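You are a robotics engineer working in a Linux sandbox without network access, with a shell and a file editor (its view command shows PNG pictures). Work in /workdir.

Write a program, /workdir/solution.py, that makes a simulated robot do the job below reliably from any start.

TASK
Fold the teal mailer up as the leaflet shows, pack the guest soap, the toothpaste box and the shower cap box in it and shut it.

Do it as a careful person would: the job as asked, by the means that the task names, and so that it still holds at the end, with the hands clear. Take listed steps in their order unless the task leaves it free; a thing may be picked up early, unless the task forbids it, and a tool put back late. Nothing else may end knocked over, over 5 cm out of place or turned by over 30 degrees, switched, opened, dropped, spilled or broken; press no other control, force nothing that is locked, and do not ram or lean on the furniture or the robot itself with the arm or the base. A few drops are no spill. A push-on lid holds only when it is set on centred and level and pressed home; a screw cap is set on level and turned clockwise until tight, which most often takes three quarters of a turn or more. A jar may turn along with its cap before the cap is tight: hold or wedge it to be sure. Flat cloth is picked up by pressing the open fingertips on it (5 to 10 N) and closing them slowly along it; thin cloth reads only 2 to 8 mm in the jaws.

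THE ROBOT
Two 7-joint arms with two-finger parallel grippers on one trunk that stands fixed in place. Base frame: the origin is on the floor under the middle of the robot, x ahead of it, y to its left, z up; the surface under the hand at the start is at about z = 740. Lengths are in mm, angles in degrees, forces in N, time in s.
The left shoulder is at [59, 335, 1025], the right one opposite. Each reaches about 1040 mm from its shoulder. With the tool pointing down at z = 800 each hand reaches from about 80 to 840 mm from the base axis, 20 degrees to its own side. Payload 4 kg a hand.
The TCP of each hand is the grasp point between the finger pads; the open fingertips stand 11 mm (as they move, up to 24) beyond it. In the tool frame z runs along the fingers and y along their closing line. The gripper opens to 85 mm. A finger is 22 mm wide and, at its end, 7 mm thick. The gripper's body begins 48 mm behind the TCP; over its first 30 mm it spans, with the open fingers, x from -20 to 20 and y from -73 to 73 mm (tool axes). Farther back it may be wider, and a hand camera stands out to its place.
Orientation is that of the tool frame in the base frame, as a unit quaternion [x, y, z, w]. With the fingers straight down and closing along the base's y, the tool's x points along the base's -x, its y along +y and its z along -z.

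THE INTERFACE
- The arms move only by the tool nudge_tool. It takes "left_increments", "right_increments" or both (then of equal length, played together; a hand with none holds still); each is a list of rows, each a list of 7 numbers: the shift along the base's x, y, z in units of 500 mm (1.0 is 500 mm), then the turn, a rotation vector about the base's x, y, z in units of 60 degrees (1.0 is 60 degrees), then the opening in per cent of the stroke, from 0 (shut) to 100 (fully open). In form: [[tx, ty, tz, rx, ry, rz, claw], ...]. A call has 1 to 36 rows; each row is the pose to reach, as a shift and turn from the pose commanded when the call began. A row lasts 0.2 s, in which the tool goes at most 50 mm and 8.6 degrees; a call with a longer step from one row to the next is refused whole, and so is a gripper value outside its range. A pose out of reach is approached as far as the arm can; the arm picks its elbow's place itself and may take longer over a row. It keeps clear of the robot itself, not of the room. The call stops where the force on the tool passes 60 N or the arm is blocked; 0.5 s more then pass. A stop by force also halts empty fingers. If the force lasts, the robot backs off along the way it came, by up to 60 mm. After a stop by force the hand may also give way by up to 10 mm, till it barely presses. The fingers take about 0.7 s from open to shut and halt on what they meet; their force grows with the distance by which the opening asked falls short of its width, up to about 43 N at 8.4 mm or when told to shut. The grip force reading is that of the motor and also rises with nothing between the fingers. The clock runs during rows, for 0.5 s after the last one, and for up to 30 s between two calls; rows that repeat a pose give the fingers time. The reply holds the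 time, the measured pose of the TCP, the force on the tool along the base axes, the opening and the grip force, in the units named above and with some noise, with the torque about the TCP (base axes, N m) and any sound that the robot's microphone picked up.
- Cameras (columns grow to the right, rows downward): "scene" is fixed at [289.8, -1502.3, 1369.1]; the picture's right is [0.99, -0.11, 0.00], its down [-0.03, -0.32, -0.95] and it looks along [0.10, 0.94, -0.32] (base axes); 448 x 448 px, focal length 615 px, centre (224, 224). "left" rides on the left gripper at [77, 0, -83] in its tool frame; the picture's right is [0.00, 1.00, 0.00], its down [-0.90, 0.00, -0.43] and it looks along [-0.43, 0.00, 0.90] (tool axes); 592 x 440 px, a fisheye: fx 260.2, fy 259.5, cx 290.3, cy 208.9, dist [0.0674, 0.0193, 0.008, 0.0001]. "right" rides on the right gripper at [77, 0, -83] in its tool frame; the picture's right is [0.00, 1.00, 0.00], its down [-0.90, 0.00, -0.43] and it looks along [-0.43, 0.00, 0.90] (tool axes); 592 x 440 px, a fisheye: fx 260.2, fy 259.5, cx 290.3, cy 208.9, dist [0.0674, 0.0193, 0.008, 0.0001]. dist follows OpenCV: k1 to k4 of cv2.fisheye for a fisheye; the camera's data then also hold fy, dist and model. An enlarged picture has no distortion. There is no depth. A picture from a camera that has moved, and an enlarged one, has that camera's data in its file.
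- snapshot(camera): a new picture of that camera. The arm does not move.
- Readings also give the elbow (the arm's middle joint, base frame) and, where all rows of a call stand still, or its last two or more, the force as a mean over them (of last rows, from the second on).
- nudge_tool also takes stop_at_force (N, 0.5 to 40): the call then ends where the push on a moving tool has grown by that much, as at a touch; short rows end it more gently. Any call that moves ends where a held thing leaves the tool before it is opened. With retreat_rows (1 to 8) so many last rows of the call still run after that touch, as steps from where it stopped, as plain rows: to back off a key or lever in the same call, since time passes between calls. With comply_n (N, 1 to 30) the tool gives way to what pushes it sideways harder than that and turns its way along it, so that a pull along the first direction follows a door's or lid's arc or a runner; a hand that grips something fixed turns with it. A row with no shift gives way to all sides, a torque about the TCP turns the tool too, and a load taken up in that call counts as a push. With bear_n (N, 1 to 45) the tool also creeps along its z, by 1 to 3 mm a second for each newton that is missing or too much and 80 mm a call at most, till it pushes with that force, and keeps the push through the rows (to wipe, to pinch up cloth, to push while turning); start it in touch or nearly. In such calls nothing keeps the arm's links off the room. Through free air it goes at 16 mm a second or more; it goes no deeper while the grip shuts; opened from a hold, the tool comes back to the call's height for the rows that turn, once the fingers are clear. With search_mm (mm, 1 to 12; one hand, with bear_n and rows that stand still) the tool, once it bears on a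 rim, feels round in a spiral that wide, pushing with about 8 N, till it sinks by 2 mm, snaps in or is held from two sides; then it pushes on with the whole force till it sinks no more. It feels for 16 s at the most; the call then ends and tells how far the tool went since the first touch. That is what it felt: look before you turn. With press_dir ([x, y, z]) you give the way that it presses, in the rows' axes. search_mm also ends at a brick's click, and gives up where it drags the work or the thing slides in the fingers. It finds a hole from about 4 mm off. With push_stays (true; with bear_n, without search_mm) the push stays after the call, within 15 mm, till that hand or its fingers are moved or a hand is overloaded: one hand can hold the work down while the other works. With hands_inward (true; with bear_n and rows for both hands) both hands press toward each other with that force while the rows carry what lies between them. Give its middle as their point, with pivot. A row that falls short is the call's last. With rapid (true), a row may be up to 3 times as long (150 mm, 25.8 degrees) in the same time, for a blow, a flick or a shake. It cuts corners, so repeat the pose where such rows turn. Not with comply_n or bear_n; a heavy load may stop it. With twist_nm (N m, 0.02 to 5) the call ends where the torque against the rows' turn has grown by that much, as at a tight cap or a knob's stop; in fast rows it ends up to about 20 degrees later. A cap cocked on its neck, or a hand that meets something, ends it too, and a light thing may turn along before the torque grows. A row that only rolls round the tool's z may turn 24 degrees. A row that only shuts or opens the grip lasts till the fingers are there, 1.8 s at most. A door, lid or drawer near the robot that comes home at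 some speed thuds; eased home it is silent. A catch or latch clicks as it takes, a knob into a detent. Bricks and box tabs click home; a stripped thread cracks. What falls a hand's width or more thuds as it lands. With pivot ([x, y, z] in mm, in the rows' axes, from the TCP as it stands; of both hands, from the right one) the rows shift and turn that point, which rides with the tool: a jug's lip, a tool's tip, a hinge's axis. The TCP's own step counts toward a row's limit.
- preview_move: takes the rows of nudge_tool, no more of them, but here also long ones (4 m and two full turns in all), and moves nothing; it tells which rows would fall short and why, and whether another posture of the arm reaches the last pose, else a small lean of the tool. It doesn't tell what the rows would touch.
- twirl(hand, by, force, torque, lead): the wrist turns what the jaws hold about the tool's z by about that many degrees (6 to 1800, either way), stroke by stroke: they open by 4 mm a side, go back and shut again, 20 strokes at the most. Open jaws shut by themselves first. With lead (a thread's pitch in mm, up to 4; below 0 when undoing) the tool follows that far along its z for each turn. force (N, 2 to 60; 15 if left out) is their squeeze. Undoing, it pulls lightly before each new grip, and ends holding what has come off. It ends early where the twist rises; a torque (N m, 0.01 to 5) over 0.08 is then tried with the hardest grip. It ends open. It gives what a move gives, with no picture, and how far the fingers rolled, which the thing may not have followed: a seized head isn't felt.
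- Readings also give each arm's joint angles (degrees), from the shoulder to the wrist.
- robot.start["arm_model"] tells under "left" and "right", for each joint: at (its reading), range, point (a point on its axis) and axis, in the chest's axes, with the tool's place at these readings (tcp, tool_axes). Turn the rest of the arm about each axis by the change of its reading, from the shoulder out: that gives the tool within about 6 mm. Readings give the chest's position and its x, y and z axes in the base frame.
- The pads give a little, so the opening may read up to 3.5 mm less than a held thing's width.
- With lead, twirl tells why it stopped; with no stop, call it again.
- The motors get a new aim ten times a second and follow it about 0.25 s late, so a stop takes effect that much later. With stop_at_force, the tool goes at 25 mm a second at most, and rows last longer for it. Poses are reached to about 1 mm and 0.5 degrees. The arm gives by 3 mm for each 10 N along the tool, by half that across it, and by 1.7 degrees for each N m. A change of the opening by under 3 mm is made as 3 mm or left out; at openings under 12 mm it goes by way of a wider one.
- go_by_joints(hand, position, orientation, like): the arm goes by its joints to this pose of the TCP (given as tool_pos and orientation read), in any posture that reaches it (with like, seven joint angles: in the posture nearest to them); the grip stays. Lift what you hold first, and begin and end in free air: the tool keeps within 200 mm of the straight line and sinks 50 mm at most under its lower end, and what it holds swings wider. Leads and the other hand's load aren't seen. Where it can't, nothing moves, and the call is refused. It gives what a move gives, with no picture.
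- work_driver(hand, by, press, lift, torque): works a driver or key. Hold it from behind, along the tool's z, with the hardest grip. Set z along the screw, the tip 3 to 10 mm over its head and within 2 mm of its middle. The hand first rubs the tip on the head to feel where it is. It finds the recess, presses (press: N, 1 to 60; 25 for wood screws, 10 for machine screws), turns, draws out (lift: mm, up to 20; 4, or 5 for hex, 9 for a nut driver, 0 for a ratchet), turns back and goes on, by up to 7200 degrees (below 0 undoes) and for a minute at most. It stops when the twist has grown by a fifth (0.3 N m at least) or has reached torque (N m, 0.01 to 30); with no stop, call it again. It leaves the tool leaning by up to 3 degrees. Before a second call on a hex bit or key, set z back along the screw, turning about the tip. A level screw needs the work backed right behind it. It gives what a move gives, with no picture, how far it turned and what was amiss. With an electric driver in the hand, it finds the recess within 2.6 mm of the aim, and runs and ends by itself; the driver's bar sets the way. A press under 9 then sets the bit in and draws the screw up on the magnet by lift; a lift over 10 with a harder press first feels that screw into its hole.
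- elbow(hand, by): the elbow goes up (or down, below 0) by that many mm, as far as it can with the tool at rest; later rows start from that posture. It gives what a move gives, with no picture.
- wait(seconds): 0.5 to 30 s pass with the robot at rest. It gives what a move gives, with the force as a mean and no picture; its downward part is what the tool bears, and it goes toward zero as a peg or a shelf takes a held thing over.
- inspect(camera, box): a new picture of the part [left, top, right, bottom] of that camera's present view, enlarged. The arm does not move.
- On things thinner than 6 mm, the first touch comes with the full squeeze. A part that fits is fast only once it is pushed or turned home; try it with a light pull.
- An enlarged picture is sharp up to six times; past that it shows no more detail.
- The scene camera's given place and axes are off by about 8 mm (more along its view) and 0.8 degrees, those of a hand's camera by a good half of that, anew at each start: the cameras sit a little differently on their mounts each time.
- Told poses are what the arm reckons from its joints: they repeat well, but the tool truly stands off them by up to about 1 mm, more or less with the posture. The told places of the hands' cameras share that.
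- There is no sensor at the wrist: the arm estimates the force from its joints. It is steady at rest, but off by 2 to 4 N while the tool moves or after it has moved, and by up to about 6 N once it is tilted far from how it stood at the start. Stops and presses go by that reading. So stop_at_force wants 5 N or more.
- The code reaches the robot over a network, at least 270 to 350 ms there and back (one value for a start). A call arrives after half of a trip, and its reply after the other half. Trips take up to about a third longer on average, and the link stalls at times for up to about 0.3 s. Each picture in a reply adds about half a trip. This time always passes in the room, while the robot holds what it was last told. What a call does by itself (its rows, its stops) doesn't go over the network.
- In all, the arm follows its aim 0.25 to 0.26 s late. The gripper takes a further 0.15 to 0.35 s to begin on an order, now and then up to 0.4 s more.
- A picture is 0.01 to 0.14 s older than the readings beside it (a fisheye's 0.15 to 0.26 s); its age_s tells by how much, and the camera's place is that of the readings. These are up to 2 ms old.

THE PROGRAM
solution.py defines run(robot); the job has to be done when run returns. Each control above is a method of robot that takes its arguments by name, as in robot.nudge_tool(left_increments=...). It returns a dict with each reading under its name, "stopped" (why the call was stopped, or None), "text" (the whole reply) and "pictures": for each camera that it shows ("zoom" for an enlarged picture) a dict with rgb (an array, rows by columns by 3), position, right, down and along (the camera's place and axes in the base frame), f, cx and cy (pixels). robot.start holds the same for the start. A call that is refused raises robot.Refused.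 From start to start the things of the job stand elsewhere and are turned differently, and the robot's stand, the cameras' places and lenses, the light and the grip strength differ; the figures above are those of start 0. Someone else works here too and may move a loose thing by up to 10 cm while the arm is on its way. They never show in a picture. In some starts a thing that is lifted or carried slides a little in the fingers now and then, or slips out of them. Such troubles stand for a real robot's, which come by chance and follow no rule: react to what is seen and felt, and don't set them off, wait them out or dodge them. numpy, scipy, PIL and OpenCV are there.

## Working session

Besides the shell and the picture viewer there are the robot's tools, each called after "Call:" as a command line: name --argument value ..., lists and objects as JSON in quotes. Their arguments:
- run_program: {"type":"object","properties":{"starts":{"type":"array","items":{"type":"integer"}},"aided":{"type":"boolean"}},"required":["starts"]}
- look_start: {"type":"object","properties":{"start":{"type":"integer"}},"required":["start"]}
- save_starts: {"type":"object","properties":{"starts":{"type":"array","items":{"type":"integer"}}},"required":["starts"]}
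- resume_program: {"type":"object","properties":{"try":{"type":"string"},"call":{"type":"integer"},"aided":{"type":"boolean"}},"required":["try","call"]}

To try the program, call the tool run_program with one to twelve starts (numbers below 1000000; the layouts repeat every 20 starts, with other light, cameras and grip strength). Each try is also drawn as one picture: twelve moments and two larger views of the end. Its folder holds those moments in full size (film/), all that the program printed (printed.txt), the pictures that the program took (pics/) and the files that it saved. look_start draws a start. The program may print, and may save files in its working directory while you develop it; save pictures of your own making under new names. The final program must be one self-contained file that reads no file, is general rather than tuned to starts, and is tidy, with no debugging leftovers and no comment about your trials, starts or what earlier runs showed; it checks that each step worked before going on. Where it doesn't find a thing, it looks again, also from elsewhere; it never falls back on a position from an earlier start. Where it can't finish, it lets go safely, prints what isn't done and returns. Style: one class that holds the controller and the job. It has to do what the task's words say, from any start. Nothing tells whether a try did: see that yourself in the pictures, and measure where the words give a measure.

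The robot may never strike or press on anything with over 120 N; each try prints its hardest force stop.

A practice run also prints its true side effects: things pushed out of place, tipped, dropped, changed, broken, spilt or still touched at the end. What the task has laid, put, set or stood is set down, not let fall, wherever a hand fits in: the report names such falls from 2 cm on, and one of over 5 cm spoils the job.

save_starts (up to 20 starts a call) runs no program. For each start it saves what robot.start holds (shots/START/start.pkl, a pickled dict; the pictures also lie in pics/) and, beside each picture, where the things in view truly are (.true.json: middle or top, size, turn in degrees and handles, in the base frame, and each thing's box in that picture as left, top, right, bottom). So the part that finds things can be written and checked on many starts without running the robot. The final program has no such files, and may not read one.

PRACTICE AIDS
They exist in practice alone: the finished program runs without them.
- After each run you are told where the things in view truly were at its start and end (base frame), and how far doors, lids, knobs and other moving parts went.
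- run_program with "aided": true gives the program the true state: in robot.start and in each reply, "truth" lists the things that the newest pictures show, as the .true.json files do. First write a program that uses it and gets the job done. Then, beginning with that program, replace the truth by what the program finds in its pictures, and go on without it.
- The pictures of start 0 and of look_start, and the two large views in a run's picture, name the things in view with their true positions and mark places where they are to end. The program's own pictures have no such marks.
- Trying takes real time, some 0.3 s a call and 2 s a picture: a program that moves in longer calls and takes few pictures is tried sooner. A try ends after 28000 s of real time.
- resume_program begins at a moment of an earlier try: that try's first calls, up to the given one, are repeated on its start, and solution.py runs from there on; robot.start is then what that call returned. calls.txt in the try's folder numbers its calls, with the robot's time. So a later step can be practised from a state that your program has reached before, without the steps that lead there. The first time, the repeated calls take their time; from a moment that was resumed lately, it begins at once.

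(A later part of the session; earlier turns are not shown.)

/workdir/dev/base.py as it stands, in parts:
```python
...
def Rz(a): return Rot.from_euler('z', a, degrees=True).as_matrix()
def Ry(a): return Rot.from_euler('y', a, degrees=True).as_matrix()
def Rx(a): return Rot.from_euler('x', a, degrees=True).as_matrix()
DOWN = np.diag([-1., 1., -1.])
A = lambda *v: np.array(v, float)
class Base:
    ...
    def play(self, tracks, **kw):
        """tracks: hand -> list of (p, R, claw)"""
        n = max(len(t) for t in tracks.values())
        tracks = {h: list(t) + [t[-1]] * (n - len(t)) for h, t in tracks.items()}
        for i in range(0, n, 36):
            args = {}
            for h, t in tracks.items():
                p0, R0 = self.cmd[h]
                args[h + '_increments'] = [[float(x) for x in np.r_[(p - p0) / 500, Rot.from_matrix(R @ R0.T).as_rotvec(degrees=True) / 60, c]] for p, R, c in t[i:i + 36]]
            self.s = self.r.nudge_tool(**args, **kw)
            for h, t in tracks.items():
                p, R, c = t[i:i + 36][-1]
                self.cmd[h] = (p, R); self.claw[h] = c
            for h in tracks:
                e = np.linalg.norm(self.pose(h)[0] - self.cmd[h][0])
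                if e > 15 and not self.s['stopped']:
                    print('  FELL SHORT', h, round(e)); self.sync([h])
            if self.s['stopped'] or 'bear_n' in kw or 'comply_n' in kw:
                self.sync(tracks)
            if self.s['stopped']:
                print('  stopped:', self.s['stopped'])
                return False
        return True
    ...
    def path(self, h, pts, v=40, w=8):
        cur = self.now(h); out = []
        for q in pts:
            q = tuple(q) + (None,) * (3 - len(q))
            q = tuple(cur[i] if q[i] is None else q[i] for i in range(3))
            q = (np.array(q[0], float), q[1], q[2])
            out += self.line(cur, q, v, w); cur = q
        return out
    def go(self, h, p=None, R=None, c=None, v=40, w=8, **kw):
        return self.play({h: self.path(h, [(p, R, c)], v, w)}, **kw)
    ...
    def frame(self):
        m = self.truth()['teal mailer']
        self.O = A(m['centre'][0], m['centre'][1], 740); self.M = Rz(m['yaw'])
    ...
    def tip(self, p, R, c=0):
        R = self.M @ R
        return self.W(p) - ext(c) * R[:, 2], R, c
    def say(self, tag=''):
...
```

Call:
run_program --starts '[16]' --aided true

```text
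start 16: the program ran to its end; ended at 30 s after 19 calls; force stops 0; side effects: guest box is still touched; picture: runs/007_start16/film.png
truly, at the start (base frame, mm): teal mailer middle [564.0, -80.0, 741.0], turned -85.0 degrees; guest soap middle [512.0, 222.0, 749.0], turned 129.0 degrees; teal mailer inside top [568.0, -79.0, 743.0], turned -85.0 degrees; toothpaste box middle [547.0, -421.0, 749.0], turned 103.0 degrees; shower cap box middle [728.0, 238.0, 748.0], turned 96.0 degrees; teal mailer right front ear middle [489.0, -205.0, 741.0], turned to -0.0 degrees (shut 90.0, open 0.0); teal mailer right outer wall middle [574.0, -209.0, 741.0], turned to -0.0 degrees (shut 90.0, open 0.0); teal mailer right wall top middle [577.0, -244.0, 741.0], turned to 0.0 degrees (shut 90.0, open 0.0); teal mailer front wall middle [478.0, -86.0, 741.0], turned to 0.0 degrees (shut 90.0, open 0.0); teal mailer right inner wall middle [580.0, -278.0, 741.0], turned to 0.0 degrees (shut 90.0, open 0.0); teal mailer right back ear middle [658.0, -191.0, 741.0], turned to 0.0 degrees (shut 90.0, open 0.0); teal mailer left inner wall middle [548.0, 119.0, 741.0], turned to 0.0 degrees (shut 90.0, open 0.0); teal mailer back wall middle [650.0, -73.0, 741.0], turned to -0.0 degrees (shut 90.0, open 0.0); teal mailer left wall top middle [551.0, 85.0, 741.0], turned to 0.0 degrees (shut 90.0, open 0.0); teal mailer left outer wall middle [554.0, 50.0, 741.0], turned to -0.0 degrees (shut 90.0, open 0.0); teal mailer left front ear middle [470.0, 32.0, 741.0], turned to -0.0 degrees (shut 90.0, open 0.0)
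truly, at the end (base frame, mm): teal mailer middle [565.0, -80.0, 741.0], turned -85.0 degrees; guest soap middle [512.0, 222.0, 749.0], turned 129.0 degrees; teal mailer inside top [569.0, -80.0, 743.0], turned -85.0 degrees; toothpaste box middle [547.0, -421.0, 749.0], turned 103.0 degrees; shower cap box middle [728.0, 238.0, 748.0], turned 96.0 degrees; teal mailer left outer wall middle [554.0, 49.0, 742.0], turned to 0.0 degrees (shut 90.0, open 0.0); teal mailer left back ear middle [639.0, 46.0, 742.0], turned to 0.0 degrees (shut 90.0, open 0.0); teal mailer back wall middle [651.0, -73.0, 741.0], turned to 0.0 degrees (shut 90.0, open 0.0); teal mailer left wall top middle [551.0, 84.0, 742.0], turned to -0.0 degrees (shut 90.0, open 0.0); teal mailer right front ear middle [491.0, -206.0, 742.0], turned to 0.0 degrees (shut 90.0, open 0.0); teal mailer front wall middle [480.0, -88.0, 742.0], turned to -0.0 degrees (shut 90.0, open 0.0); teal mailer left front ear middle [471.0, 31.0, 742.0], turned to 0.0 degrees (shut 90.0, open 0.0); teal mailer left inner wall middle [548.0, 118.0, 742.0], turned to -0.0 degrees (shut 90.0, open 0.0); teal mailer left lid wing middle [726.0, 44.0, 742.0], turned to 0.0 degrees (shut 90.0, open 0.0); teal mailer lid middle [735.0, -65.0, 741.0], turned to -0.0 degrees (shut 90.0, open 0.0); teal mailer right outer wall middle [577.0, -210.0, 742.0], turned to -0.0 degrees (shut 90.0, open 0.0)
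truly, parts that move: teal mailer right front ear turns from 90 (shut) to 0 (open) degrees: -0 at the start, -0 to -0 on the way, 0 at the end; teal mailer right outer wall turns from 90 (shut) to 0 (open) degrees: -0 at the start, -0 to -0 on the way, -0 at the end; teal mailer right wall top turns from 90 (shut) to 0 (open) degrees: 0 at the start, 0 to 0 on the way, 0 at the end; teal mailer front wall turns from 90 (shut) to 0 (open) degrees: 0 at the start, 0 to 0 on the way, -0 at the end; teal mailer right inner wall turns from 90 (shut) to 0 (open) degrees: 0 at the start, 0 to 0 on the way, 0 at the end; teal mailer right back ear turns from 90 (shut) to 0 (open) degrees: 0 at the start, 0 to 0 on the way, 0 at the end; teal mailer left inner wall turns from 90 (shut) to 0 (open) degrees: 0 at the start, 0 to 0 on the way, -0 at the end; teal mailer back wall turns from 90 (shut) to 0 (open) degrees: -0 at the start, -0 to -0 on the way, 0 at the end
```

```bash
cd $(/workdir/dev/last); cat log.txt
```

```text
 t=0 L(-286.0,-35.3,268.3) F(0,0,0) w85 R(107.3,-65.5,226.6) F(0,0,0) w85 M(564,-80,741) y-85 t0 |
above t=3 L(-59.7,30.1,12.1) F(1,-1,-0) w0 R(60.3,-130.5,10.0) F(-1,-1,1) w0 M(564,-80,741) y-85 t0 |
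hold t=5 L(-59.6,30.9,3.8) F(-2,-3,9) w0 R(60.3,-130.8,10.2) F(-1,-1,1) w0 M(564,-80,741) y-85 t0 |
dn t=6 L(-59.5,30.9,3.7) F(-2,-3,9) w0 R(60.0,-126.0,0.1) F(-1,-0,-0) w0 M(564,-80,741) y-85 t0 |
v-123 t=7 L(-59.5,30.9,3.7) F(-2,-2,10) w0 R(59.9,-123.5,0.4) F(-1,-0,-0) w0 M(564,-80,741) y-85 t0 |
v-122 t=8 L(-59.4,31.0,3.7) F(-1,-2,10) w0 R(60.5,-122.8,0.5) F(0,-2,0) w0 M(564,-80,741) y-85 t0 |
v-121 t=10 L(-59.4,31.3,3.7) F(-1,-2,10) w0 R(60.0,-122.0,0.4) F(0,-2,0) w0 M(565,-80,741) y-85 t0 |
v-120 t=10 L(-59.3,31.4,3.7) F(-1,-2,10) w0 R(60.0,-120.8,1.9) F(-1,-3,4) w0 M(565,-80,741) y-85 t0 |
v-119 t=12 L(-59.3,31.4,3.7) F(-1,-2,10) w0 R(59.8,-119.7,2.9) F(0,-4,5) w0 M(565,-80,741) y-85 t0 |
a3 t=13 L(-59.3,31.4,3.7) F(-1,-2,10) w0 R(60.1,-118.5,3.1) F(-1,-0,-1) w0 M(565,-80,741) y-85 t0 |
a6 t=14 L(-59.3,31.4,3.7) F(-1,-2,10) w0 R(60.2,-118.7,6.4) F(-1,-0,0) w0 M(565,-80,741) y-85 t0 |
a10 t=15 L(-59.3,31.4,3.7) F(-1,-2,10) w0 R(59.9,-117.5,10.8) F(-1,-0,1) w0 M(565,-80,741) y-85 t0 |
a20 t=17 L(-59.3,31.4,3.7) F(-1,-2,10) w0 R(60.4,-115.2,20.7) F(-1,1,1) w0 M(565,-80,741) y-85 t0 |
a30 t=19 L(-59.3,31.4,3.7) F(-1,-2,10) w0 R(60.2,-110.9,29.8) F(-1,1,1) w0 M(565,-80,741) y-85 t0 |
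a40 t=20 L(-59.3,31.5,3.7) F(-1,-2,10) w0 R(60.3,-104.9,38.5) F(-2,1,0) w0 M(565,-80,741) y-85 t0 |
a50 t=22 L(-59.3,31.5,3.7) F(-1,-2,10) w0 R(59.7,-97.7,45.9) F(-2,1,-1) w0 M(565,-80,741) y-85 t0 |
a60 t=24 L(-59.3,31.5,3.7) F(-1,-2,10) w0 R(60.3,-89.6,51.2) F(-1,0,-1) w0 M(565,-80,741) y-85 t0 |
rel t=26 L(-59.3,31.5,3.7) F(-1,-2,10) w0 R(59.7,-139.9,60.6) F(-1,-2,0) w0 M(565,-80,741) y-85 t0 |
 t=30 L(-59.3,31.5,3.7) F(-1,-2,10) w0 R(60.0,-139.8,60.2) F(-1,-2,0) w0 M(565,-80,741) y-85 t0 |
```

```bash
cd /workdir; cat > dev/e2.py <<'EOF'
def run(robot):
    b = Base(robot); b.frame(); b.say()
    D = Rz(90) @ DOWN
    RR = Rz(-90) @ D
    RL = Ry(-25) @ D
    def fing(p, R, c=100):
        y = R[:,1] * np.sign(R[1,1])
        return b.tip(A(*p) + y*c*.427, R, c)
    b.play({'right': b.path('right', [fing((40,-130,60), RR)]), 'left': b.path('left', [b.tip((-60,30,60), RL), b.tip((-60,30,12), RL)])}); b.say('above')
    b.go('left', *b.tip((-60,30,-5), RL), v=4); b.say('hold')
    for phi in (5,15,28):
        b.frame()
        R = Rx(phi) @ RR; z0 = 4.1*np.sin(np.radians(phi))-.3
        b.go('right', *fing((40,-123,12), R))
        b.go('right', *fing((40,-121,z0), R), v=4); b.say('dn')
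        for v in (-117,-116,-115,-114):
            b.go('right', *fing((40,v,z0), R)); b.say('v%d'%v)
        for a in (4,10,20):
            b.go('right', *fing((40,-54.5-59.5*np.cos(np.radians(a)),z0+59.5*np.sin(np.radians(a))), R), v=3); b.say('a%d'%a)
        b.go('right', *fing((40,-130,20), R), v=10); b.say('rel')
EOF
cat dev/base.py dev/e2.py > solution.py
```

```text
(no output)
```

Call:
run_program --starts '[16]' --aided true

```text
start 16: the program ran to its end; ended at 43 s after 32 calls; force stops 0; side effects: guest box is still touched; picture: runs/008_start16/film.png
truly, at the start (base frame, mm): teal mailer middle [564.0, -80.0, 741.0], turned -85.0 degrees; guest soap middle [512.0, 222.0, 749.0], turned 129.0 degrees; teal mailer inside top [568.0, -79.0, 743.0], turned -85.0 degrees; toothpaste box middle [547.0, -421.0, 749.0], turned 103.0 degrees; shower cap box middle [728.0, 238.0, 748.0], turned 96.0 degrees; teal mailer right front ear middle [489.0, -205.0, 741.0], turned to -0.0 degrees (shut 90.0, open 0.0); teal mailer right outer wall middle [574.0, -209.0, 741.0], turned to -0.0 degrees (shut 90.0, open 0.0); teal mailer right wall top middle [577.0, -244.0, 741.0], turned to 0.0 degrees (shut 90.0, open 0.0); teal mailer front wall middle [478.0, -86.0, 741.0], turned to 0.0 degrees (shut 90.0, open 0.0); teal mailer right inner wall middle [580.0, -278.0, 741.0], turned to 0.0 degrees (shut 90.0, open 0.0); teal mailer right back ear middle [658.0, -191.0, 741.0], turned to 0.0 degrees (shut 90.0, open 0.0); teal mailer left inner wall middle [548.0, 119.0, 741.0], turned to 0.0 degrees (shut 90.0, open 0.0); teal mailer back wall middle [650.0, -73.0, 741.0], turned to -0.0 degrees (shut 90.0, open 0.0);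 teal mailer left wall top middle [551.0, 85.0, 741.0], turned to 0.0 degrees (shut 90.0, open 0.0); teal mailer left outer wall middle [554.0, 50.0, 741.0], turned to -0.0 degrees (shut 90.0, open 0.0); teal mailer left front ear middle [470.0, 32.0, 741.0], turned to -0.0 degrees (shut 90.0, open 0.0)
truly, at the end (base frame, mm): teal mailer middle [568.0, -81.0, 741.0], turned -84.0 degrees; guest soap middle [512.0, 222.0, 749.0], turned 129.0 degrees; teal mailer inside top [572.0, -81.0, 743.0], turned -84.0 degrees; toothpaste box middle [547.0, -421.0, 749.0], turned 103.0 degrees; shower cap box middle [728.0, 238.0, 748.0], turned 96.0 degrees; teal mailer front wall middle [483.0, -90.0, 742.0], turned to 1.1 degrees (shut 90.0, open 0.0); teal mailer left outer wall middle [554.0, 48.0, 742.0], turned to 0.0 degrees (shut 90.0, open 0.0); teal mailer left back ear middle [639.0, 46.0, 742.0], turned to 0.0 degrees (shut 90.0, open 0.0); teal mailer back wall middle [654.0, -72.0, 741.0], turned to 0.0 degrees (shut 90.0, open 0.0); teal mailer right front ear middle [497.0, -209.0, 742.0], turned to 0.0 degrees (shut 90.0, open 0.0); teal mailer left wall top middle [550.0, 83.0, 742.0], turned to -0.0 degrees (shut 90.0, open 0.0); teal mailer left front ear middle [471.0, 28.0, 742.0], turned to 0.0 degrees (shut 90.0, open 0.0); teal mailer left inner wall middle [546.0, 117.0, 742.0], turned to -0.0 degrees (shut 90.0, open 0.0); teal mailer right outer wall middle [583.0, -210.0, 742.0], turned to 0.0 degrees (shut 90.0, open 0.0); teal mailer left lid wing middle [726.0, 47.0, 742.0], turned to 0.0 degrees (shut 90.0, open 0.0); teal mailer lid middle [738.0, -62.0, 741.0], turned to 0.0 degrees (shut 90.0, open 0.0)
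truly, parts that move: teal mailer right front ear turns from 90 (shut) to 0 (open) degrees: -0 at the start, -0 to -0 on the way, 0 at the end; teal mailer right outer wall turns from 90 (shut) to 0 (open) degrees: -0 at the start, -0 to -0 on the way, 0 at the end; teal mailer right wall top turns from 90 (shut) to 0 (open) degrees: 0 at the start, 0 to 0 on the way, 0 at the end; teal mailer front wall turns from 90 (shut) to 0 (open) degrees: 0 at the start, 0 to 2.9 on the way, 1.1 at the end; teal mailer right inner wall turns from 90 (shut) to 0 (open) degrees: 0 at the start, 0 to 0 on the way, 0 at the end; teal mailer right back ear turns from 90 (shut) to 0 (open) degrees: 0 at the start, 0 to 0 on the way, 0 at the end; teal mailer left inner wall turns from 90 (shut) to 0 (open) degrees: 0 at the start, 0 to 0 on the way, -0 at the end; teal mailer back wall turns from 90 (shut) to 0 (open) degrees: -0 at the start, -0 to -0 on the way, 0 at the end
```

```bash
cd $(/workdir/dev/last); cat log.txt
```

```text
 t=0 L(-286.0,-35.3,268.3) F(0,0,0) w85 R(107.3,-65.5,226.6) F(0,0,0) w85 M(564,-80,741) y-85 t0 |
above t=3 L(-59.9,30.2,11.4) F(1,-1,0) w0 R(40.3,-87.7,60.0) F(-0,-2,0) w85 M(564,-80,741) y-85 t0 |
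hold t=5 L(-59.7,31.1,3.5) F(-2,-4,13) w0 R(39.9,-87.5,60.3) F(-0,-1,0) w85 M(564,-80,741) y-85 t0 |
dn t=8 L(-59.6,31.1,3.5) F(-2,-3,13) w0 R(39.8,-78.8,4.0) F(-1,-0,2) w85 M(564,-80,741) y-85 t0 |
v-117 t=9 L(-59.6,31.1,3.5) F(-2,-3,13) w0 R(40.3,-74.8,4.1) F(-0,1,2) w85 M(564,-80,741) y-85 t0 |
v-116 t=10 L(-59.6,31.1,3.5) F(-2,-3,13) w0 R(40.0,-74.4,3.9) F(0,-1,3) w85 M(564,-80,741) y-85 t0 |
v-115 t=11 L(-59.4,31.3,3.5) F(-2,-3,13) w0 R(40.2,-73.7,4.0) F(1,-2,3) w85 M(565,-80,741) y-85 t0 |
v-114 t=12 L(-59.2,31.8,3.6) F(-2,-2,12) w0 R(40.6,-73.0,4.2) F(1,-2,2) w85 M(565,-80,741) y-85 t0 |
a4 t=13 L(-59.1,31.9,3.6) F(-1,-2,12) w0 R(39.9,-71.3,8.8) F(-0,0,1) w85 M(566,-80,741) y-85 t0 | fw=1
a10 t=15 L(-59.1,32.0,3.6) F(-1,-2,12) w0 R(39.9,-70.2,13.9) F(0,-0,1) w85 M(566,-80,741) y-85 t0 | fw=1
a20 t=16 L(-59.1,32.0,3.6) F(-1,-2,12) w0 R(40.8,-67.8,24.6) F(-0,0,1) w85 M(566,-80,741) y-85 t0 | fw=1
rel t=18 L(-59.1,32.0,3.6) F(-1,-2,12) w0 R(40.0,-88.2,24.4) F(-1,0,0) w85 M(566,-80,741) y-85 t0 | fw=1
dn t=20 L(-59.2,30.0,3.6) F(-1,-2,12) w0 R(40.0,-79.5,12.6) F(0,1,2) w85 M(566,-80,741) y-85 t0 | fw=1
v-117 t=21 L(-59.2,30.0,3.6) F(-1,-2,13) w0 R(40.6,-75.9,12.5) F(-0,1,-0) w85 M(566,-80,741) y-85 t0 | fw=1
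v-116 t=22 L(-59.2,30.0,3.6) F(-1,-2,12) w0 R(40.3,-75.5,12.5) F(1,-1,1) w85 M(566,-80,741) y-85 t0 | fw=1
v-115 t=24 L(-59.2,30.0,3.6) F(-1,-2,12) w0 R(40.2,-75.6,12.4) F(0,-3,0) w85 M(566,-80,741) y-85 t0 | fw=1
v-114 t=25 L(-59.1,30.2,3.6) F(-1,-2,12) w0 R(40.6,-75.1,12.2) F(0,-4,0) w85 M(566,-80,741) y-85 t0 | fw=1
a4 t=26 L(-59.3,30.4,3.3) F(-1,-2,12) w0 R(40.7,-74.4,14.4) F(1,-2,-3) w85 M(566,-80,741) y-85 t0 | fw=3
a10 t=27 L(-59.2,30.6,3.3) F(-1,-2,12) w0 R(39.7,-71.2,23.0) F(-0,2,-1) w85 M(567,-81,741) y-84 t0 | fw=1
a20 t=29 L(-59.2,30.6,3.3) F(-1,-1,12) w0 R(40.6,-69.0,32.8) F(0,2,-1) w85 M(567,-81,741) y-84 t0 | fw=1
rel t=30 L(-59.2,30.6,3.3) F(-1,-2,12) w0 R(40.2,-88.5,31.6) F(0,1,-0) w85 M(567,-81,741) y-84 t0 | fw=1
dn t=33 L(-59.7,30.8,3.3) F(-1,-2,12) w0 R(40.1,-83.0,22.3) F(-0,2,0) w85 M(567,-81,741) y-84 t0 | fw=1
v-117 t=34 L(-59.7,30.8,3.3) F(-1,-2,12) w0 R(39.5,-79.0,22.3) F(0,0,1) w86 M(567,-81,741) y-84 t0 | fw=1
v-116 t=35 L(-59.7,30.8,3.3) F(-1,-1,12) w0 R(39.6,-79.1,22.5) F(-1,0,0) w85 M(567,-81,741) y-84 t0 | fw=1
v-115 t=36 L(-59.7,30.8,3.3) F(-1,-2,12) w0 R(39.9,-78.8,22.2) F(-2,-2,2) w85 M(567,-81,741) y-84 t0 | fw=1
v-114 t=37 L(-59.6,30.8,3.3) F(-1,-1,12) w0 R(39.9,-78.6,22.1) F(-1,-2,3) w85 M(567,-81,741) y-84 t0 | fw=1
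a4 t=38 L(-59.5,31.3,3.4) F(0,-1,12) w0 R(41.3,-76.6,25.2) F(1,-1,-2) w85 M(568,-81,741) y-84 t0 | fw=3
a10 t=40 L(-59.5,31.3,3.4) F(0,-1,12) w0 R(39.5,-75.3,32.8) F(-0,1,0) w85 M(568,-81,741) y-84 t0 | fw=1
a20 t=42 L(-59.5,31.3,3.4) F(-0,-1,12) w0 R(40.4,-72.1,42.3) F(-0,1,-1) w85 M(568,-81,741) y-84 t0 | fw=1
rel t=43 L(-59.5,31.3,3.4) F(-0,-1,12) w0 R(39.9,-92.1,41.1) F(0,1,-1) w85 M(568,-81,741) y-84 t0 | fw=1
```

```bash
cd /workdir; cat > dev/e2.py <<'EOF'
def run(robot):
    b = Base(robot); b.frame(); b.say()
    D = Rz(90) @ DOWN
    RR = Rz(-90) @ D
    RL = Ry(-20) @ D
    def fing(p, R, c=35):
        y = R[:,1] * np.sign(R[1,1])
        return b.tip(A(*p) + y*c*.427, R, c)
    b.play({'right': b.path('right', [fing((25,-140,60), Rx(18)@RR)]), 'left': b.path('left', [b.tip((20,40,60), RL), b.tip((20,40,12), RL)])}); b.say('above')
    b.go('left', *b.tip((20,40,-10), RL), v=4); b.say('hold')
    for phi,pre in ((18,7),(10,7),(25,10)):
        b.frame()
        R = Rx(phi) @ RR; z0 = 4.1*np.sin(np.radians(phi))-.3
        b.go('right', *fing((25,-123,12), R))
        b.go('right', *fing((25,-121,z0), R), v=4); b.say('dn')
        for v in (-114,-117+pre):
            b.go('right', *fing((25,v,z0), R),v=2); b.say('v%d'%v)
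        r=62.5-pre
        for a in (4,10,20,30,45):
            b.go('right', *fing((25,-54.5-r*np.cos(np.radians(a)),z0+r*np.sin(np.radians(a))), R), v=3); b.say('a%d'%a)
        b.go('right', *fing((25,-130,30), R), v=10); b.say('rel')
        b.s=robot.wait(seconds=3); b.say()
        if b.T['teal mailer front wall']['now']>8: break
EOF
cat dev/base.py dev/e2.py > solution.py
```

```text
(no output)
```

Call:
run_program --starts '[16]' --aided true

```text
start 16: the program ran to its end; ended at 62 s after 35 calls; force stops 0; side effects: guest box is still touched; picture: runs/009_start16/film.png
truly, at the start (base frame, mm): teal mailer middle [564.0, -80.0, 741.0], turned -85.0 degrees; guest soap middle [512.0, 222.0, 749.0], turned 129.0 degrees; teal mailer inside top [568.0, -79.0, 743.0], turned -85.0 degrees; toothpaste box middle [547.0, -421.0, 749.0], turned 103.0 degrees; shower cap box middle [728.0, 238.0, 748.0], turned 96.0 degrees; teal mailer right front ear middle [489.0, -205.0, 741.0], turned to -0.0 degrees (shut 90.0, open 0.0); teal mailer right outer wall middle [574.0, -209.0, 741.0], turned to -0.0 degrees (shut 90.0, open 0.0); teal mailer right wall top middle [577.0, -244.0, 741.0], turned to 0.0 degrees (shut 90.0, open 0.0); teal mailer front wall middle [478.0, -86.0, 741.0], turned to 0.0 degrees (shut 90.0, open 0.0); teal mailer right inner wall middle [580.0, -278.0, 741.0], turned to 0.0 degrees (shut 90.0, open 0.0); teal mailer right back ear middle [658.0, -191.0, 741.0], turned to 0.0 degrees (shut 90.0, open 0.0); teal mailer left inner wall middle [548.0, 119.0, 741.0], turned to 0.0 degrees (shut 90.0, open 0.0); teal mailer back wall middle [650.0, -73.0, 741.0], turned to -0.0 degrees (shut 90.0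, open 0.0); teal mailer left wall top middle [551.0, 85.0, 741.0], turned to 0.0 degrees (shut 90.0, open 0.0); teal mailer left outer wall middle [554.0, 50.0, 741.0], turned to -0.0 degrees (shut 90.0, open 0.0); teal mailer left front ear middle [470.0, 32.0, 741.0], turned to -0.0 degrees (shut 90.0, open 0.0)
truly, at the end (base frame, mm): teal mailer middle [570.0, -81.0, 741.0], turned -85.0 degrees; guest soap middle [512.0, 222.0, 749.0], turned 129.0 degrees; teal mailer inside top [574.0, -81.0, 743.0], turned -85.0 degrees; toothpaste box middle [547.0, -421.0, 749.0], turned 103.0 degrees; shower cap box middle [728.0, 238.0, 748.0], turned 96.0 degrees; teal mailer back wall middle [656.0, -73.0, 741.0], turned to -0.0 degrees (shut 90.0, open 0.0); teal mailer front wall middle [485.0, -88.0, 742.0], turned to -0.0 degrees (shut 90.0, open 0.0); teal mailer right front ear middle [497.0, -207.0, 742.0], turned to 0.0 degrees (shut 90.0, open 0.0); teal mailer right back ear middle [665.0, -192.0, 742.0], turned to 0.0 degrees (shut 90.0, open 0.0); teal mailer right outer wall middle [582.0, -210.0, 742.0], turned to 0.3 degrees (shut 90.0, open 0.0); teal mailer lid middle [740.0, -66.0, 742.0], turned to 0.2 degrees (shut 90.0, open 0.0); teal mailer left back ear middle [644.0, 45.0, 742.0], turned to 0.0 degrees (shut 90.0, open 0.0); teal mailer left outer wall middle [559.0, 49.0, 742.0], turned to 0.2 degrees (shut 90.0, open 0.0); teal mailer right wall top middle [585.0, -245.0, 742.0], turned to -0.0 degrees (shut 90.0, open 0.0); teal mailer left front ear middle [476.0, 30.0, 742.0], turned to 0.0 degrees (shut 90.0, open 0.0); teal mailer right lid wing middle [750.0, -176.0, 742.0], turned to 0.0 degrees (shut 90.0, open 0.0)
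truly, parts that move: teal mailer right front ear turns from 90 (shut) to 0 (open) degrees: -0 at the start, -0 to -0 on the way, 0 at the end; teal mailer right outer wall turns from 90 (shut) to 0 (open) degrees: -0 at the start, -0 to 0.6 on the way, 0.3 at the end; teal mailer right wall top turns from 90 (shut) to 0 (open) degrees: 0 at the start, 0 to 0 on the way, -0 at the end; teal mailer front wall turns from 90 (shut) to 0 (open) degrees: 0 at the start, 0 to 13.8 on the way, -0 at the end; teal mailer right inner wall turns from 90 (shut) to 0 (open) degrees: 0 at the start, 0 to 0 on the way, 0 at the end; teal mailer right back ear turns from 90 (shut) to 0 (open) degrees: 0 at the start, 0 to 0 on the way, 0 at the end; teal mailer left inner wall turns from 90 (shut) to 0 (open) degrees: 0 at the start, 0 to 0 on the way, 0 at the end; teal mailer back wall turns from 90 (shut) to 0 (open) degrees: -0 at the start, -0 to 2.9 on the way, -0 at the end
```

```bash
cd $(/workdir/dev/last); cat log.txt
```

```text
 t=0 L(-286.0,-35.3,268.3) F(0,0,0) w85 R(107.3,-65.5,226.6) F(0,0,0) w85 M(564,-80,741) y-85 t0 |
above t=3 L(20.3,40.6,11.9) F(0,-1,-0) w0 R(25.0,-125.7,65.2) F(0,-1,-0) w30 M(564,-80,741) y-85 t0 |
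hold t=5 L(20.9,41.3,3.1) F(-4,-5,18) w0 R(25.2,-126.2,65.4) F(0,-1,-0) w30 M(564,-80,741) y-85 t0 |
dn t=8 L(21.0,41.4,3.0) F(-4,-5,18) w0 R(24.7,-107.1,6.3) F(-1,-0,2) w30 M(564,-80,741) y-85 t0 |
v-114 t=10 L(21.1,41.5,3.1) F(-4,-4,18) w0 R(24.9,-101.4,6.3) F(-1,-2,2) w31 M(565,-80,741) y-85 t0 |
v-110 t=11 L(21.3,42.4,3.0) F(-3,-2,17) w0 R(25.2,-100.0,6.4) F(-1,-5,4) w31 M(566,-80,741) y-85 t0 |
a4 t=12 L(21.7,43.6,3.1) F(-2,-1,16) w0 R(25.5,-98.4,7.9) F(-1,-3,-2) w31 M(567,-80,741) y-85 t0 | fw=2
a10 t=14 L(21.7,43.6,3.1) F(-2,-1,16) w0 R(25.6,-97.7,13.5) F(-1,-3,-2) w31 M(567,-81,742) y-85 t0 | fw=6
a20 t=15 L(21.7,43.7,3.1) F(-2,-1,16) w0 R(24.6,-92.8,24.8) F(-0,0,0) w30 M(567,-81,741) y-85 t0 |
a30 t=17 L(21.7,43.7,3.1) F(-2,-1,16) w0 R(25.0,-88.6,33.8) F(-1,1,1) w30 M(567,-81,741) y-85 t0 |
a45 t=19 L(21.8,43.7,3.1) F(-2,-1,16) w0 R(24.7,-79.2,45.0) F(-1,2,0) w30 M(567,-81,741) y-85 t0 |
rel t=20 L(21.8,43.7,3.1) F(-2,-1,16) w0 R(25.2,-115.6,34.9) F(-1,1,-1) w30 M(567,-81,741) y-85 t0 |
 t=24 L(21.8,43.7,3.1) F(-2,-1,16) w0 R(25.1,-115.9,35.0) F(-1,2,-1) w30 M(567,-81,741) y-85 t0 |
dn t=27 L(20.5,40.8,3.1) F(-2,-1,16) w0 R(25.7,-106.3,3.6) F(-0,-0,1) w30 M(567,-81,741) y-85 t0 |
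v-114 t=28 L(20.5,40.8,3.1) F(-2,-1,16) w0 R(24.2,-101.1,3.5) F(-2,-4,3) w31 M(567,-81,741) y-85 t0 |
v-110 t=30 L(20.5,40.9,3.1) F(-2,-1,16) w0 R(24.4,-100.9,3.4) F(-2,-7,2) w31 M(567,-81,741) y-85 t0 |
a4 t=31 L(20.7,41.5,3.0) F(-1,-0,15) w0 R(25.1,-100.0,4.7) F(-1,-5,-1) w31 M(568,-81,741) y-85 t0 | fw=1
a10 t=32 L(20.8,42.0,3.0) F(-2,0,15) w0 R(25.2,-98.3,10.9) F(-0,-6,-2) w31 M(569,-81,742) y-85 t0 | fw=6
a20 t=34 L(21.2,42.4,3.5) F(-1,0,15) w0 R(25.6,-96.7,18.9) F(-1,-7,-2) w31 M(570,-81,743) y-85 t1 | bw=1 fw=10
a30 t=36 L(20.9,43.5,4.1) F(-0,2,15) w0 R(25.6,-93.9,27.7) F(-0,-9,-2) w32 M(571,-81,744) y-85 t3 | bw=3 fw=14 row=1
a45 t=37 L(20.9,43.5,3.1) F(-0,2,15) w0 R(24.8,-78.7,42.5) F(0,0,1) w30 M(571,-81,741) y-85 t0 |
rel t=39 L(20.8,43.4,3.1) F(-0,2,15) w0 R(24.8,-115.6,32.7) F(-1,1,-0) w30 M(571,-81,741) y-85 t0 |
 t=43 L(20.8,43.4,3.1) F(-0,2,15) w0 R(24.7,-115.5,32.7) F(-0,1,-0) w30 M(571,-81,741) y-85 t0 |
dn t=46 L(20.5,39.4,3.1) F(-0,2,14) w0 R(25.3,-107.6,8.7) F(-1,0,2) w30 M(571,-81,741) y-85 t0 |
v-114 t=47 L(20.5,39.4,3.1) F(-0,2,14) w0 R(24.1,-102.6,8.7) F(-2,-4,4) w31 M(571,-81,741) y-85 t0 |
v-107 t=49 L(20.5,39.4,3.1) F(-0,2,15) w0 R(24.5,-95.6,11.0) F(-1,-5,8) w31 M(571,-81,741) y-85 t0 |
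a4 t=50 L(20.5,39.4,3.1) F(-0,2,15) w0 R(25.5,-93.4,11.4) F(0,0,0) w30 M(571,-81,741) y-85 t0 |
a10 t=52 L(20.5,39.4,3.1) F(-0,2,15) w0 R(24.7,-92.5,17.4) F(0,1,-0) w30 M(571,-81,741) y-85 t0 |
a20 t=53 L(20.5,39.4,3.1) F(-0,2,15) w0 R(25.4,-90.2,25.7) F(-0,1,-1) w30 M(571,-81,741) y-85 t0 |
a30 t=55 L(20.5,39.4,3.1) F(-0,2,15) w0 R(25.2,-85.7,34.5) F(0,1,-1) w30 M(571,-81,741) y-85 t0 |
a45 t=57 L(20.5,39.4,3.1) F(-0,2,15) w0 R(24.5,-77.6,45.4) F(-1,0,-1) w30 M(571,-81,741) y-85 t0 |
rel t=58 L(20.5,39.3,3.1) F(-0,2,15) w0 R(25.0,-115.7,36.8) F(-0,2,1) w30 M(570,-81,741) y-85 t0 |
 t=62 L(20.5,39.3,3.1) F(-0,2,15) w0 R(25.0,-116.0,36.9) F(-0,2,1) w30 M(570,-81,741) y-85 t0 |
```

```bash
cd /workdir; cat > dev/e2.py <<'EOF'
def run(robot):
    b = Base(robot); b.frame(); b.say()
    D = Rz(90) @ DOWN
    RR = Rz(-90) @ D
    RL = Ry(-30) @ Rx(-22) @ D
    def fing(p, R, c=25):
        y = R[:,1] * np.sign(R[1,1])
        return b.tip(A(*p) + y*c*.427, R, c)
    b.play({'right': b.path('right', [fing((25,-140,60), Rx(18)@RR)]), 'left': b.path('left', [b.tip((20,-20,60), RL), b.tip((20,-20,14), RL)])}); b.say('above')
    b.go('left', *b.tip((20,-20,-10), RL), v=4); b.say('hold')
    for phi,pre in ((8,7),(8,9)):
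        b.frame()
        R = Rx(phi) @ RR; z0 = 4.1*np.sin(np.radians(phi))-.3
        b.go('right', *fing((25,-123,12), R))
        b.go('right', *fing((25,-121,z0), R), v=4); b.say('dn')
        for v in (-117+pre,):
            b.go('right', *fing((25,v,z0), R),v=2); b.say('v%d'%v)
        r=62.5-pre
        for a in (10,20,30,40,50,60):
            b.go('right', *fing((25,-54.5-r*np.cos(np.radians(a)),z0+r*np.sin(np.radians(a))), R), v=4); b.say('a%d'%a)
        b.go('right', *fing((25,-110,75), R), v=10); b.say('rel')
        b.s=robot.wait(seconds=3); b.say()
        if b.T['teal mailer front wall']['now']>8: break
    b.s=robot.wait(seconds=10); b.say()
EOF
cat dev/base.py dev/e2.py > solution.py
```

```text
(no output)
```

Call:
run_program --starts '[16]' --aided true

```text
start 16: the program ran to its end; ended at 54 s after 25 calls; force stops 0; side effects: guest box is still touched; picture: runs/010_start16/film.png
truly, at the start (base frame, mm): teal mailer middle [564.0, -80.0, 741.0], turned -85.0 degrees; guest soap middle [512.0, 222.0, 749.0], turned 129.0 degrees; teal mailer inside top [568.0, -79.0, 743.0], turned -85.0 degrees; toothpaste box middle [547.0, -421.0, 749.0], turned 103.0 degrees; shower cap box middle [728.0, 238.0, 748.0], turned 96.0 degrees; teal mailer right front ear middle [489.0, -205.0, 741.0], turned to -0.0 degrees (shut 90.0, open 0.0); teal mailer right outer wall middle [574.0, -209.0, 741.0], turned to -0.0 degrees (shut 90.0, open 0.0); teal mailer right wall top middle [577.0, -244.0, 741.0], turned to 0.0 degrees (shut 90.0, open 0.0); teal mailer front wall middle [478.0, -86.0, 741.0], turned to 0.0 degrees (shut 90.0, open 0.0); teal mailer right inner wall middle [580.0, -278.0, 741.0], turned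 to 0.0 degrees (shut 90.0, open 0.0); teal mailer right back ear middle [658.0, -191.0, 741.0], turned to 0.0 degrees (shut 90.0, open 0.0); teal mailer left inner wall middle [548.0, 119.0, 741.0], turned to 0.0 degrees (shut 90.0, open 0.0); teal mailer back wall middle [650.0, -73.0, 741.0], turned to -0.0 degrees (shut 90.0, open 0.0); teal mailer left wall top middle [551.0, 85.0, 741.0], turned to 0.0 degrees (shut 90.0, open 0.0); teal mailer left outer wall middle [554.0, 50.0, 741.0], turned to -0.0 degrees (shut 90.0, open 0.0); teal mailer left front ear middle [470.0, 32.0, 741.0], turned to -0.0 degrees (shut 90.0, open 0.0)
truly, at the end (base frame, mm): teal mailer middle [571.0, -81.0, 741.0], turned -85.0 degrees; guest soap middle [512.0, 222.0, 749.0], turned 129.0 degrees; teal mailer inside top [575.0, -81.0, 743.0], turned -85.0 degrees; toothpaste box middle [547.0, -421.0, 749.0], turned 103.0 degrees; shower cap box middle [728.0, 238.0, 748.0], turned 96.0 degrees; teal mailer front wall middle [486.0, -88.0, 742.0], turned to 1.3 degrees (shut 90.0, open 0.0); teal mailer back wall middle [657.0, -73.0, 741.0], turned to 0.0 degrees (shut 90.0, open 0.0); teal mailer right outer wall middle [582.0, -210.0, 742.0], turned to 0.0 degrees (shut 90.0, open 0.0); teal mailer right front ear middle [497.0, -207.0, 742.0], turned to 0.0 degrees (shut 90.0, open 0.0); teal mailer left outer wall middle [560.0, 49.0, 742.0], turned to 0.1 degrees (shut 90.0, open 0.0); teal mailer right back ear middle [666.0, -192.0, 742.0], turned to 0.0 degrees (shut 90.0, open 0.0); teal mailer left front ear middle [476.0, 30.0, 742.0], turned to 0.0 degrees (shut 90.0, open 0.0); teal mailer right wall top middle [585.0, -245.0, 742.0], turned to -0.0 degrees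 (shut 90.0, open 0.0); teal mailer left back ear middle [645.0, 45.0, 742.0], turned to 0.0 degrees (shut 90.0, open 0.0); teal mailer left wall top middle [557.0, 83.0, 742.0], turned to -0.0 degrees (shut 90.0, open 0.0); teal mailer lid middle [741.0, -66.0, 741.0], turned to -0.0 degrees (shut 90.0, open 0.0)
truly, parts that move: teal mailer right front ear turns from 90 (shut) to 0 (open) degrees: -0 at the start, -0 to -0 on the way, 0 at the end; teal mailer right outer wall turns from 90 (shut) to 0 (open) degrees: -0 at the start, -0 to -0 on the way, 0 at the end; teal mailer right wall top turns from 90 (shut) to 0 (open) degrees: 0 at the start, 0 to 0 on the way, -0 at the end; teal mailer front wall turns from 90 (shut) to 0 (open) degrees: 0 at the start, 0 to 12.7 on the way, 1.3 at the end; teal mailer right inner wall turns from 90 (shut) to 0 (open) degrees: 0 at the start, 0 to 0 on the way, 0 at the end; teal mailer right back ear turns from 90 (shut) to 0 (open) degrees: 0 at the start, 0 to 0 on the way, 0 at the end; teal mailer left inner wall turns from 90 (shut) to 0 (open) degrees: 0 at the start, 0 to 0 on the way, 0 at the end; teal mailer back wall turns from 90 (shut) to 0 (open) degrees: -0 at the start, -0 to -0 on the way, 0 at the end
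```

```bash
cd $(/workdir/dev/last); cat log.txt
```

```text
 t=0 L(-286.0,-35.3,268.3) F(0,0,0) w85 R(107.3,-65.5,226.6) F(0,0,0) w85 M(564,-80,741) y-85 t0 |
above t=3 L(20.5,-20.2,14.3) F(1,-1,-0) w0 R(25.4,-129.9,63.8) F(-0,-1,-0) w21 M(564,-80,741) y-85 t0 |
  FELL SHORT left 17
hold t=5 L(21.2,-18.4,6.6) F(-5,-6,24) w0 R(25.3,-130.2,63.9) F(0,-1,-0) w21 M(565,-81,741) y-85 t0 |
dn t=8 L(20.2,-19.1,6.7) F(-5,-6,26) w0 R(24.7,-110.7,2.2) F(-1,-1,2) w21 M(565,-81,741) y-85 t0 |
v-110 t=10 L(20.8,-17.8,6.5) F(-4,-4,24) w0 R(25.4,-103.9,2.4) F(-1,-6,6) w22 M(567,-81,741) y-85 t0 |
a10 t=11 L(20.8,-16.6,6.5) F(-3,-3,24) w0 R(26.0,-102.5,9.5) F(-1,-4,-1) w22 M(568,-81,741) y-85 t0 | fw=7
a20 t=13 L(20.9,-16.5,6.5) F(-3,-3,24) w0 R(25.0,-96.7,20.6) F(-1,0,-1) w21 M(568,-81,741) y-85 t0 |
a30 t=14 L(20.9,-16.5,6.5) F(-3,-3,24) w0 R(24.8,-92.2,29.6) F(-1,-1,0) w21 M(568,-81,741) y-85 t0 |
a40 t=16 L(20.9,-16.5,6.5) F(-3,-3,24) w0 R(25.2,-86.6,37.3) F(-1,-1,1) w21 M(568,-81,741) y-85 t0 |
a50 t=17 L(20.9,-16.5,6.5) F(-3,-3,24) w0 R(24.3,-79.9,44.2) F(-1,1,1) w21 M(568,-81,741) y-85 t0 |
a60 t=18 L(20.9,-16.5,6.5) F(-3,-3,24) w0 R(24.5,-71.9,49.7) F(-1,2,1) w21 M(568,-81,741) y-85 t0 |
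rel t=20 L(20.9,-16.5,6.5) F(-3,-3,24) w0 R(24.6,-99.7,76.1) F(-1,1,-1) w21 M(568,-81,741) y-85 t0 |
 t=24 L(21.0,-16.6,6.5) F(-3,-3,24) w0 R(24.7,-99.6,75.9) F(-1,1,-1) w21 M(568,-81,741) y-85 t0 |
dn t=27 L(20.8,-19.5,6.5) F(-3,-3,24) w0 R(25.0,-110.8,2.1) F(0,-0,1) w21 M(568,-81,741) y-85 t0 |
v-108 t=29 L(20.8,-19.5,6.5) F(-3,-3,23) w0 R(25.1,-105.3,2.2) F(1,-11,6) w22 M(568,-81,741) y-85 t0 |
a10 t=30 L(20.8,-18.2,6.6) F(-2,-1,23) w0 R(25.0,-103.1,7.8) F(0,-9,-2) w22 M(570,-81,741) y-85 t0 | fw=5
a20 t=32 L(20.7,-17.4,6.3) F(-2,-0,22) w0 R(25.2,-100.6,16.3) F(0,-8,-3) w22 M(571,-81,741) y-85 t0 | fw=13
a30 t=33 L(20.7,-17.3,6.3) F(-2,-0,22) w0 R(24.3,-90.7,27.8) F(0,1,-0) w21 M(571,-81,741) y-85 t0 | fw=1
a40 t=35 L(20.7,-17.3,6.3) F(-2,-0,22) w0 R(24.7,-85.1,36.6) F(0,0,-0) w21 M(571,-81,741) y-85 t0 | fw=1
a50 t=36 L(20.7,-17.4,6.3) F(-2,-1,22) w0 R(25.0,-78.6,43.0) F(0,1,1) w21 M(571,-81,741) y-85 t0 | fw=1
a60 t=38 L(20.7,-17.4,6.3) F(-2,-0,22) w0 R(24.9,-71.4,48.0) F(0,0,1) w21 M(571,-81,741) y-85 t0 | fw=1
rel t=40 L(20.7,-17.4,6.3) F(-2,-0,22) w0 R(24.8,-99.4,76.3) F(-1,1,1) w21 M(571,-81,741) y-85 t0 | fw=1
 t=43 L(20.7,-17.4,6.3) F(-1,-1,22) w0 R(24.8,-99.9,76.2) F(-1,1,1) w21 M(571,-81,741) y-85 t0 | fw=1
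 t=54 L(20.8,-17.4,6.3) F(-1,-0,22) w0 R(24.8,-99.9,76.2) F(-0,1,1) w21 M(571,-81,741) y-85 t0 | fw=1
```

```bash
cd /workdir; sed -i 's/if e > 15 and not/if e > 12 + .5 * np.linalg.norm(self.force(h)) and not/' dev/base.py; cat > dev/e2.py <<'EOF'
def run(robot):
    b = Base(robot); b.frame(); b.say()
    D = Rz(90) @ DOWN
    RR = Rz(-90) @ D
    def fing(p, R, c=25):
        y = R[:,1] * np.sign(R[1,1])
        return b.tip(A(*p) + y*c*.427, R, c)
    for phi,pre,top,step in ((8,9,50,10),(8,12,50,10),(14,10,50,10),(8,10,60,20)):
        b.frame()
        R = Rx(phi) @ RR; z0 = 4.1*np.sin(np.radians(phi))-.8
        b.go('right', *fing((25,-123,12), R))
        b.go('right', *fing((25,-120,z0), R), v=4); b.say('dn')
        r=62.5-pre
        rows=[fing((25,-117+pre*k,z0), R) for k in (.4,1)]
        rows+=[fing((25,-54.5-r*np.cos(np.radians(a)),z0+r*np.sin(np.radians(a))), R) for a in range(step,top+1,step)]
        b.play({'right':rows}); b.say('arc')
        b.go('right', *fing((25,-110,75), R), v=10); b.say('rel')
        if b.T['teal mailer front wall']['now']>8: break
    b.s=robot.wait(seconds=5); b.say()
EOF
cat dev/base.py dev/e2.py > solution.py
```

```text
(no output)
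```

Call:
resume_program --try "010_start16" --call 2 --aided true

```text
start 16: the program ran to its end; ended at 39 s after 17 calls; force stops 0; side effects: guest box is still touched; picture: runs/011_start16/film.png
truly, at the start (base frame, mm): teal mailer middle [564.0, -80.0, 741.0], turned -85.0 degrees; guest soap middle [512.0, 222.0, 749.0], turned 129.0 degrees; teal mailer inside top [568.0, -79.0, 743.0], turned -85.0 degrees; toothpaste box middle [547.0, -421.0, 749.0], turned 103.0 degrees; shower cap box middle [728.0, 238.0, 748.0], turned 96.0 degrees; teal mailer right front ear middle [489.0, -205.0, 741.0], turned to -0.0 degrees (shut 90.0, open 0.0); teal mailer right outer wall middle [574.0, -209.0, 741.0], turned to -0.0 degrees (shut 90.0, open 0.0); teal mailer right wall top middle [577.0, -244.0, 741.0], turned to 0.0 degrees (shut 90.0, open 0.0); teal mailer front wall middle [478.0, -86.0, 741.0], turned to 0.0 degrees (shut 90.0, open 0.0); teal mailer right inner wall middle [580.0, -278.0, 741.0], turned to 0.0 degrees (shut 90.0, open 0.0); teal mailer right back ear middle [658.0, -191.0, 741.0], turned to 0.0 degrees (shut 90.0, open 0.0); teal mailer left inner wall middle [548.0, 119.0, 741.0], turned to 0.0 degrees (shut 90.0, open 0.0); teal mailer back wall middle [650.0, -73.0, 741.0], turned to -0.0 degrees (shut 90.0, open 0.0); teal mailer left wall top middle [551.0, 85.0, 741.0], turned to 0.0 degrees (shut 90.0, open 0.0); teal mailer left outer wall middle [554.0, 50.0, 741.0], turned to -0.0 degrees (shut 90.0, open 0.0); teal mailer left front ear middle [470.0, 32.0, 741.0], turned to -0.0 degrees (shut 90.0, open 0.0)
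truly, at the end (base frame, mm): teal mailer middle [579.0, -80.0, 741.0], turned -84.0 degrees; guest soap middle [512.0, 222.0, 749.0], turned 129.0 degrees; teal mailer inside top [583.0, -79.0, 743.0], turned -84.0 degrees; toothpaste box middle [547.0, -421.0, 749.0], turned 103.0 degrees; shower cap box middle [728.0, 238.0, 748.0], turned 96.0 degrees; teal mailer front wall middle [494.0, -89.0, 742.0], turned to 0.0 degrees (shut 90.0, open 0.0); teal mailer back wall middle [665.0, -70.0, 742.0], turned to 0.0 degrees (shut 90.0, open 0.0); teal mailer right outer wall middle [593.0, -209.0, 742.0], turned to 0.1 degrees (shut 90.0, open 0.0); teal mailer right front ear middle [508.0, -207.0, 742.0], turned to 0.0 degrees (shut 90.0, open 0.0); teal mailer left outer wall middle [565.0, 50.0, 742.0], turned to 0.1 degrees (shut 90.0, open 0.0); teal mailer left front ear middle [482.0, 29.0, 742.0], turned to 0.0 degrees (shut 90.0, open 0.0); teal mailer right back ear middle [676.0, -189.0, 742.0], turned to 0.1 degrees (shut 90.0, open 0.0); teal mailer right wall top middle [597.0, -243.0, 742.0], turned to -0.0 degrees (shut 90.0, open 0.0); teal mailer left back ear middle [650.0, 48.0, 742.0], turned to 0.1 degrees (shut 90.0, open 0.0); teal mailer left wall top middle [561.0, 84.0, 742.0], turned to 0.0 degrees (shut 90.0, open 0.0); teal mailer lid middle [748.0, -61.0, 742.0], turned to -0.0 degrees (shut 90.0, open 0.0)
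truly, parts that move: teal mailer right front ear turns from 90 (shut) to 0 (open) degrees: -0 at the start, -0 to -0 on the way, 0 at the end; teal mailer right outer wall turns from 90 (shut) to 0 (open) degrees: -0 at the start, -0 to 0.1 on the way, 0.1 at the end; teal mailer right wall top turns from 90 (shut) to 0 (open) degrees: 0 at the start, 0 to 0 on the way, -0 at the end; teal mailer front wall turns from 90 (shut) to 0 (open) degrees: 0 at the start, 0 to 0 on the way, 0 at the end; teal mailer right inner wall turns from 90 (shut) to 0 (open) degrees: 0 at the start, 0 to 0 on the way, 0 at the end; teal mailer right back ear turns from 90 (shut) to 0 (open) degrees: 0 at the start, 0 to 0.1 on the way, 0.1 at the end; teal mailer left inner wall turns from 90 (shut) to 0 (open) degrees: 0 at the start, 0 to 0 on the way, 0 at the end; teal mailer back wall turns from 90 (shut) to 0 (open) degrees: -0 at the start, -0 to -0 on the way, 0 at the end
```

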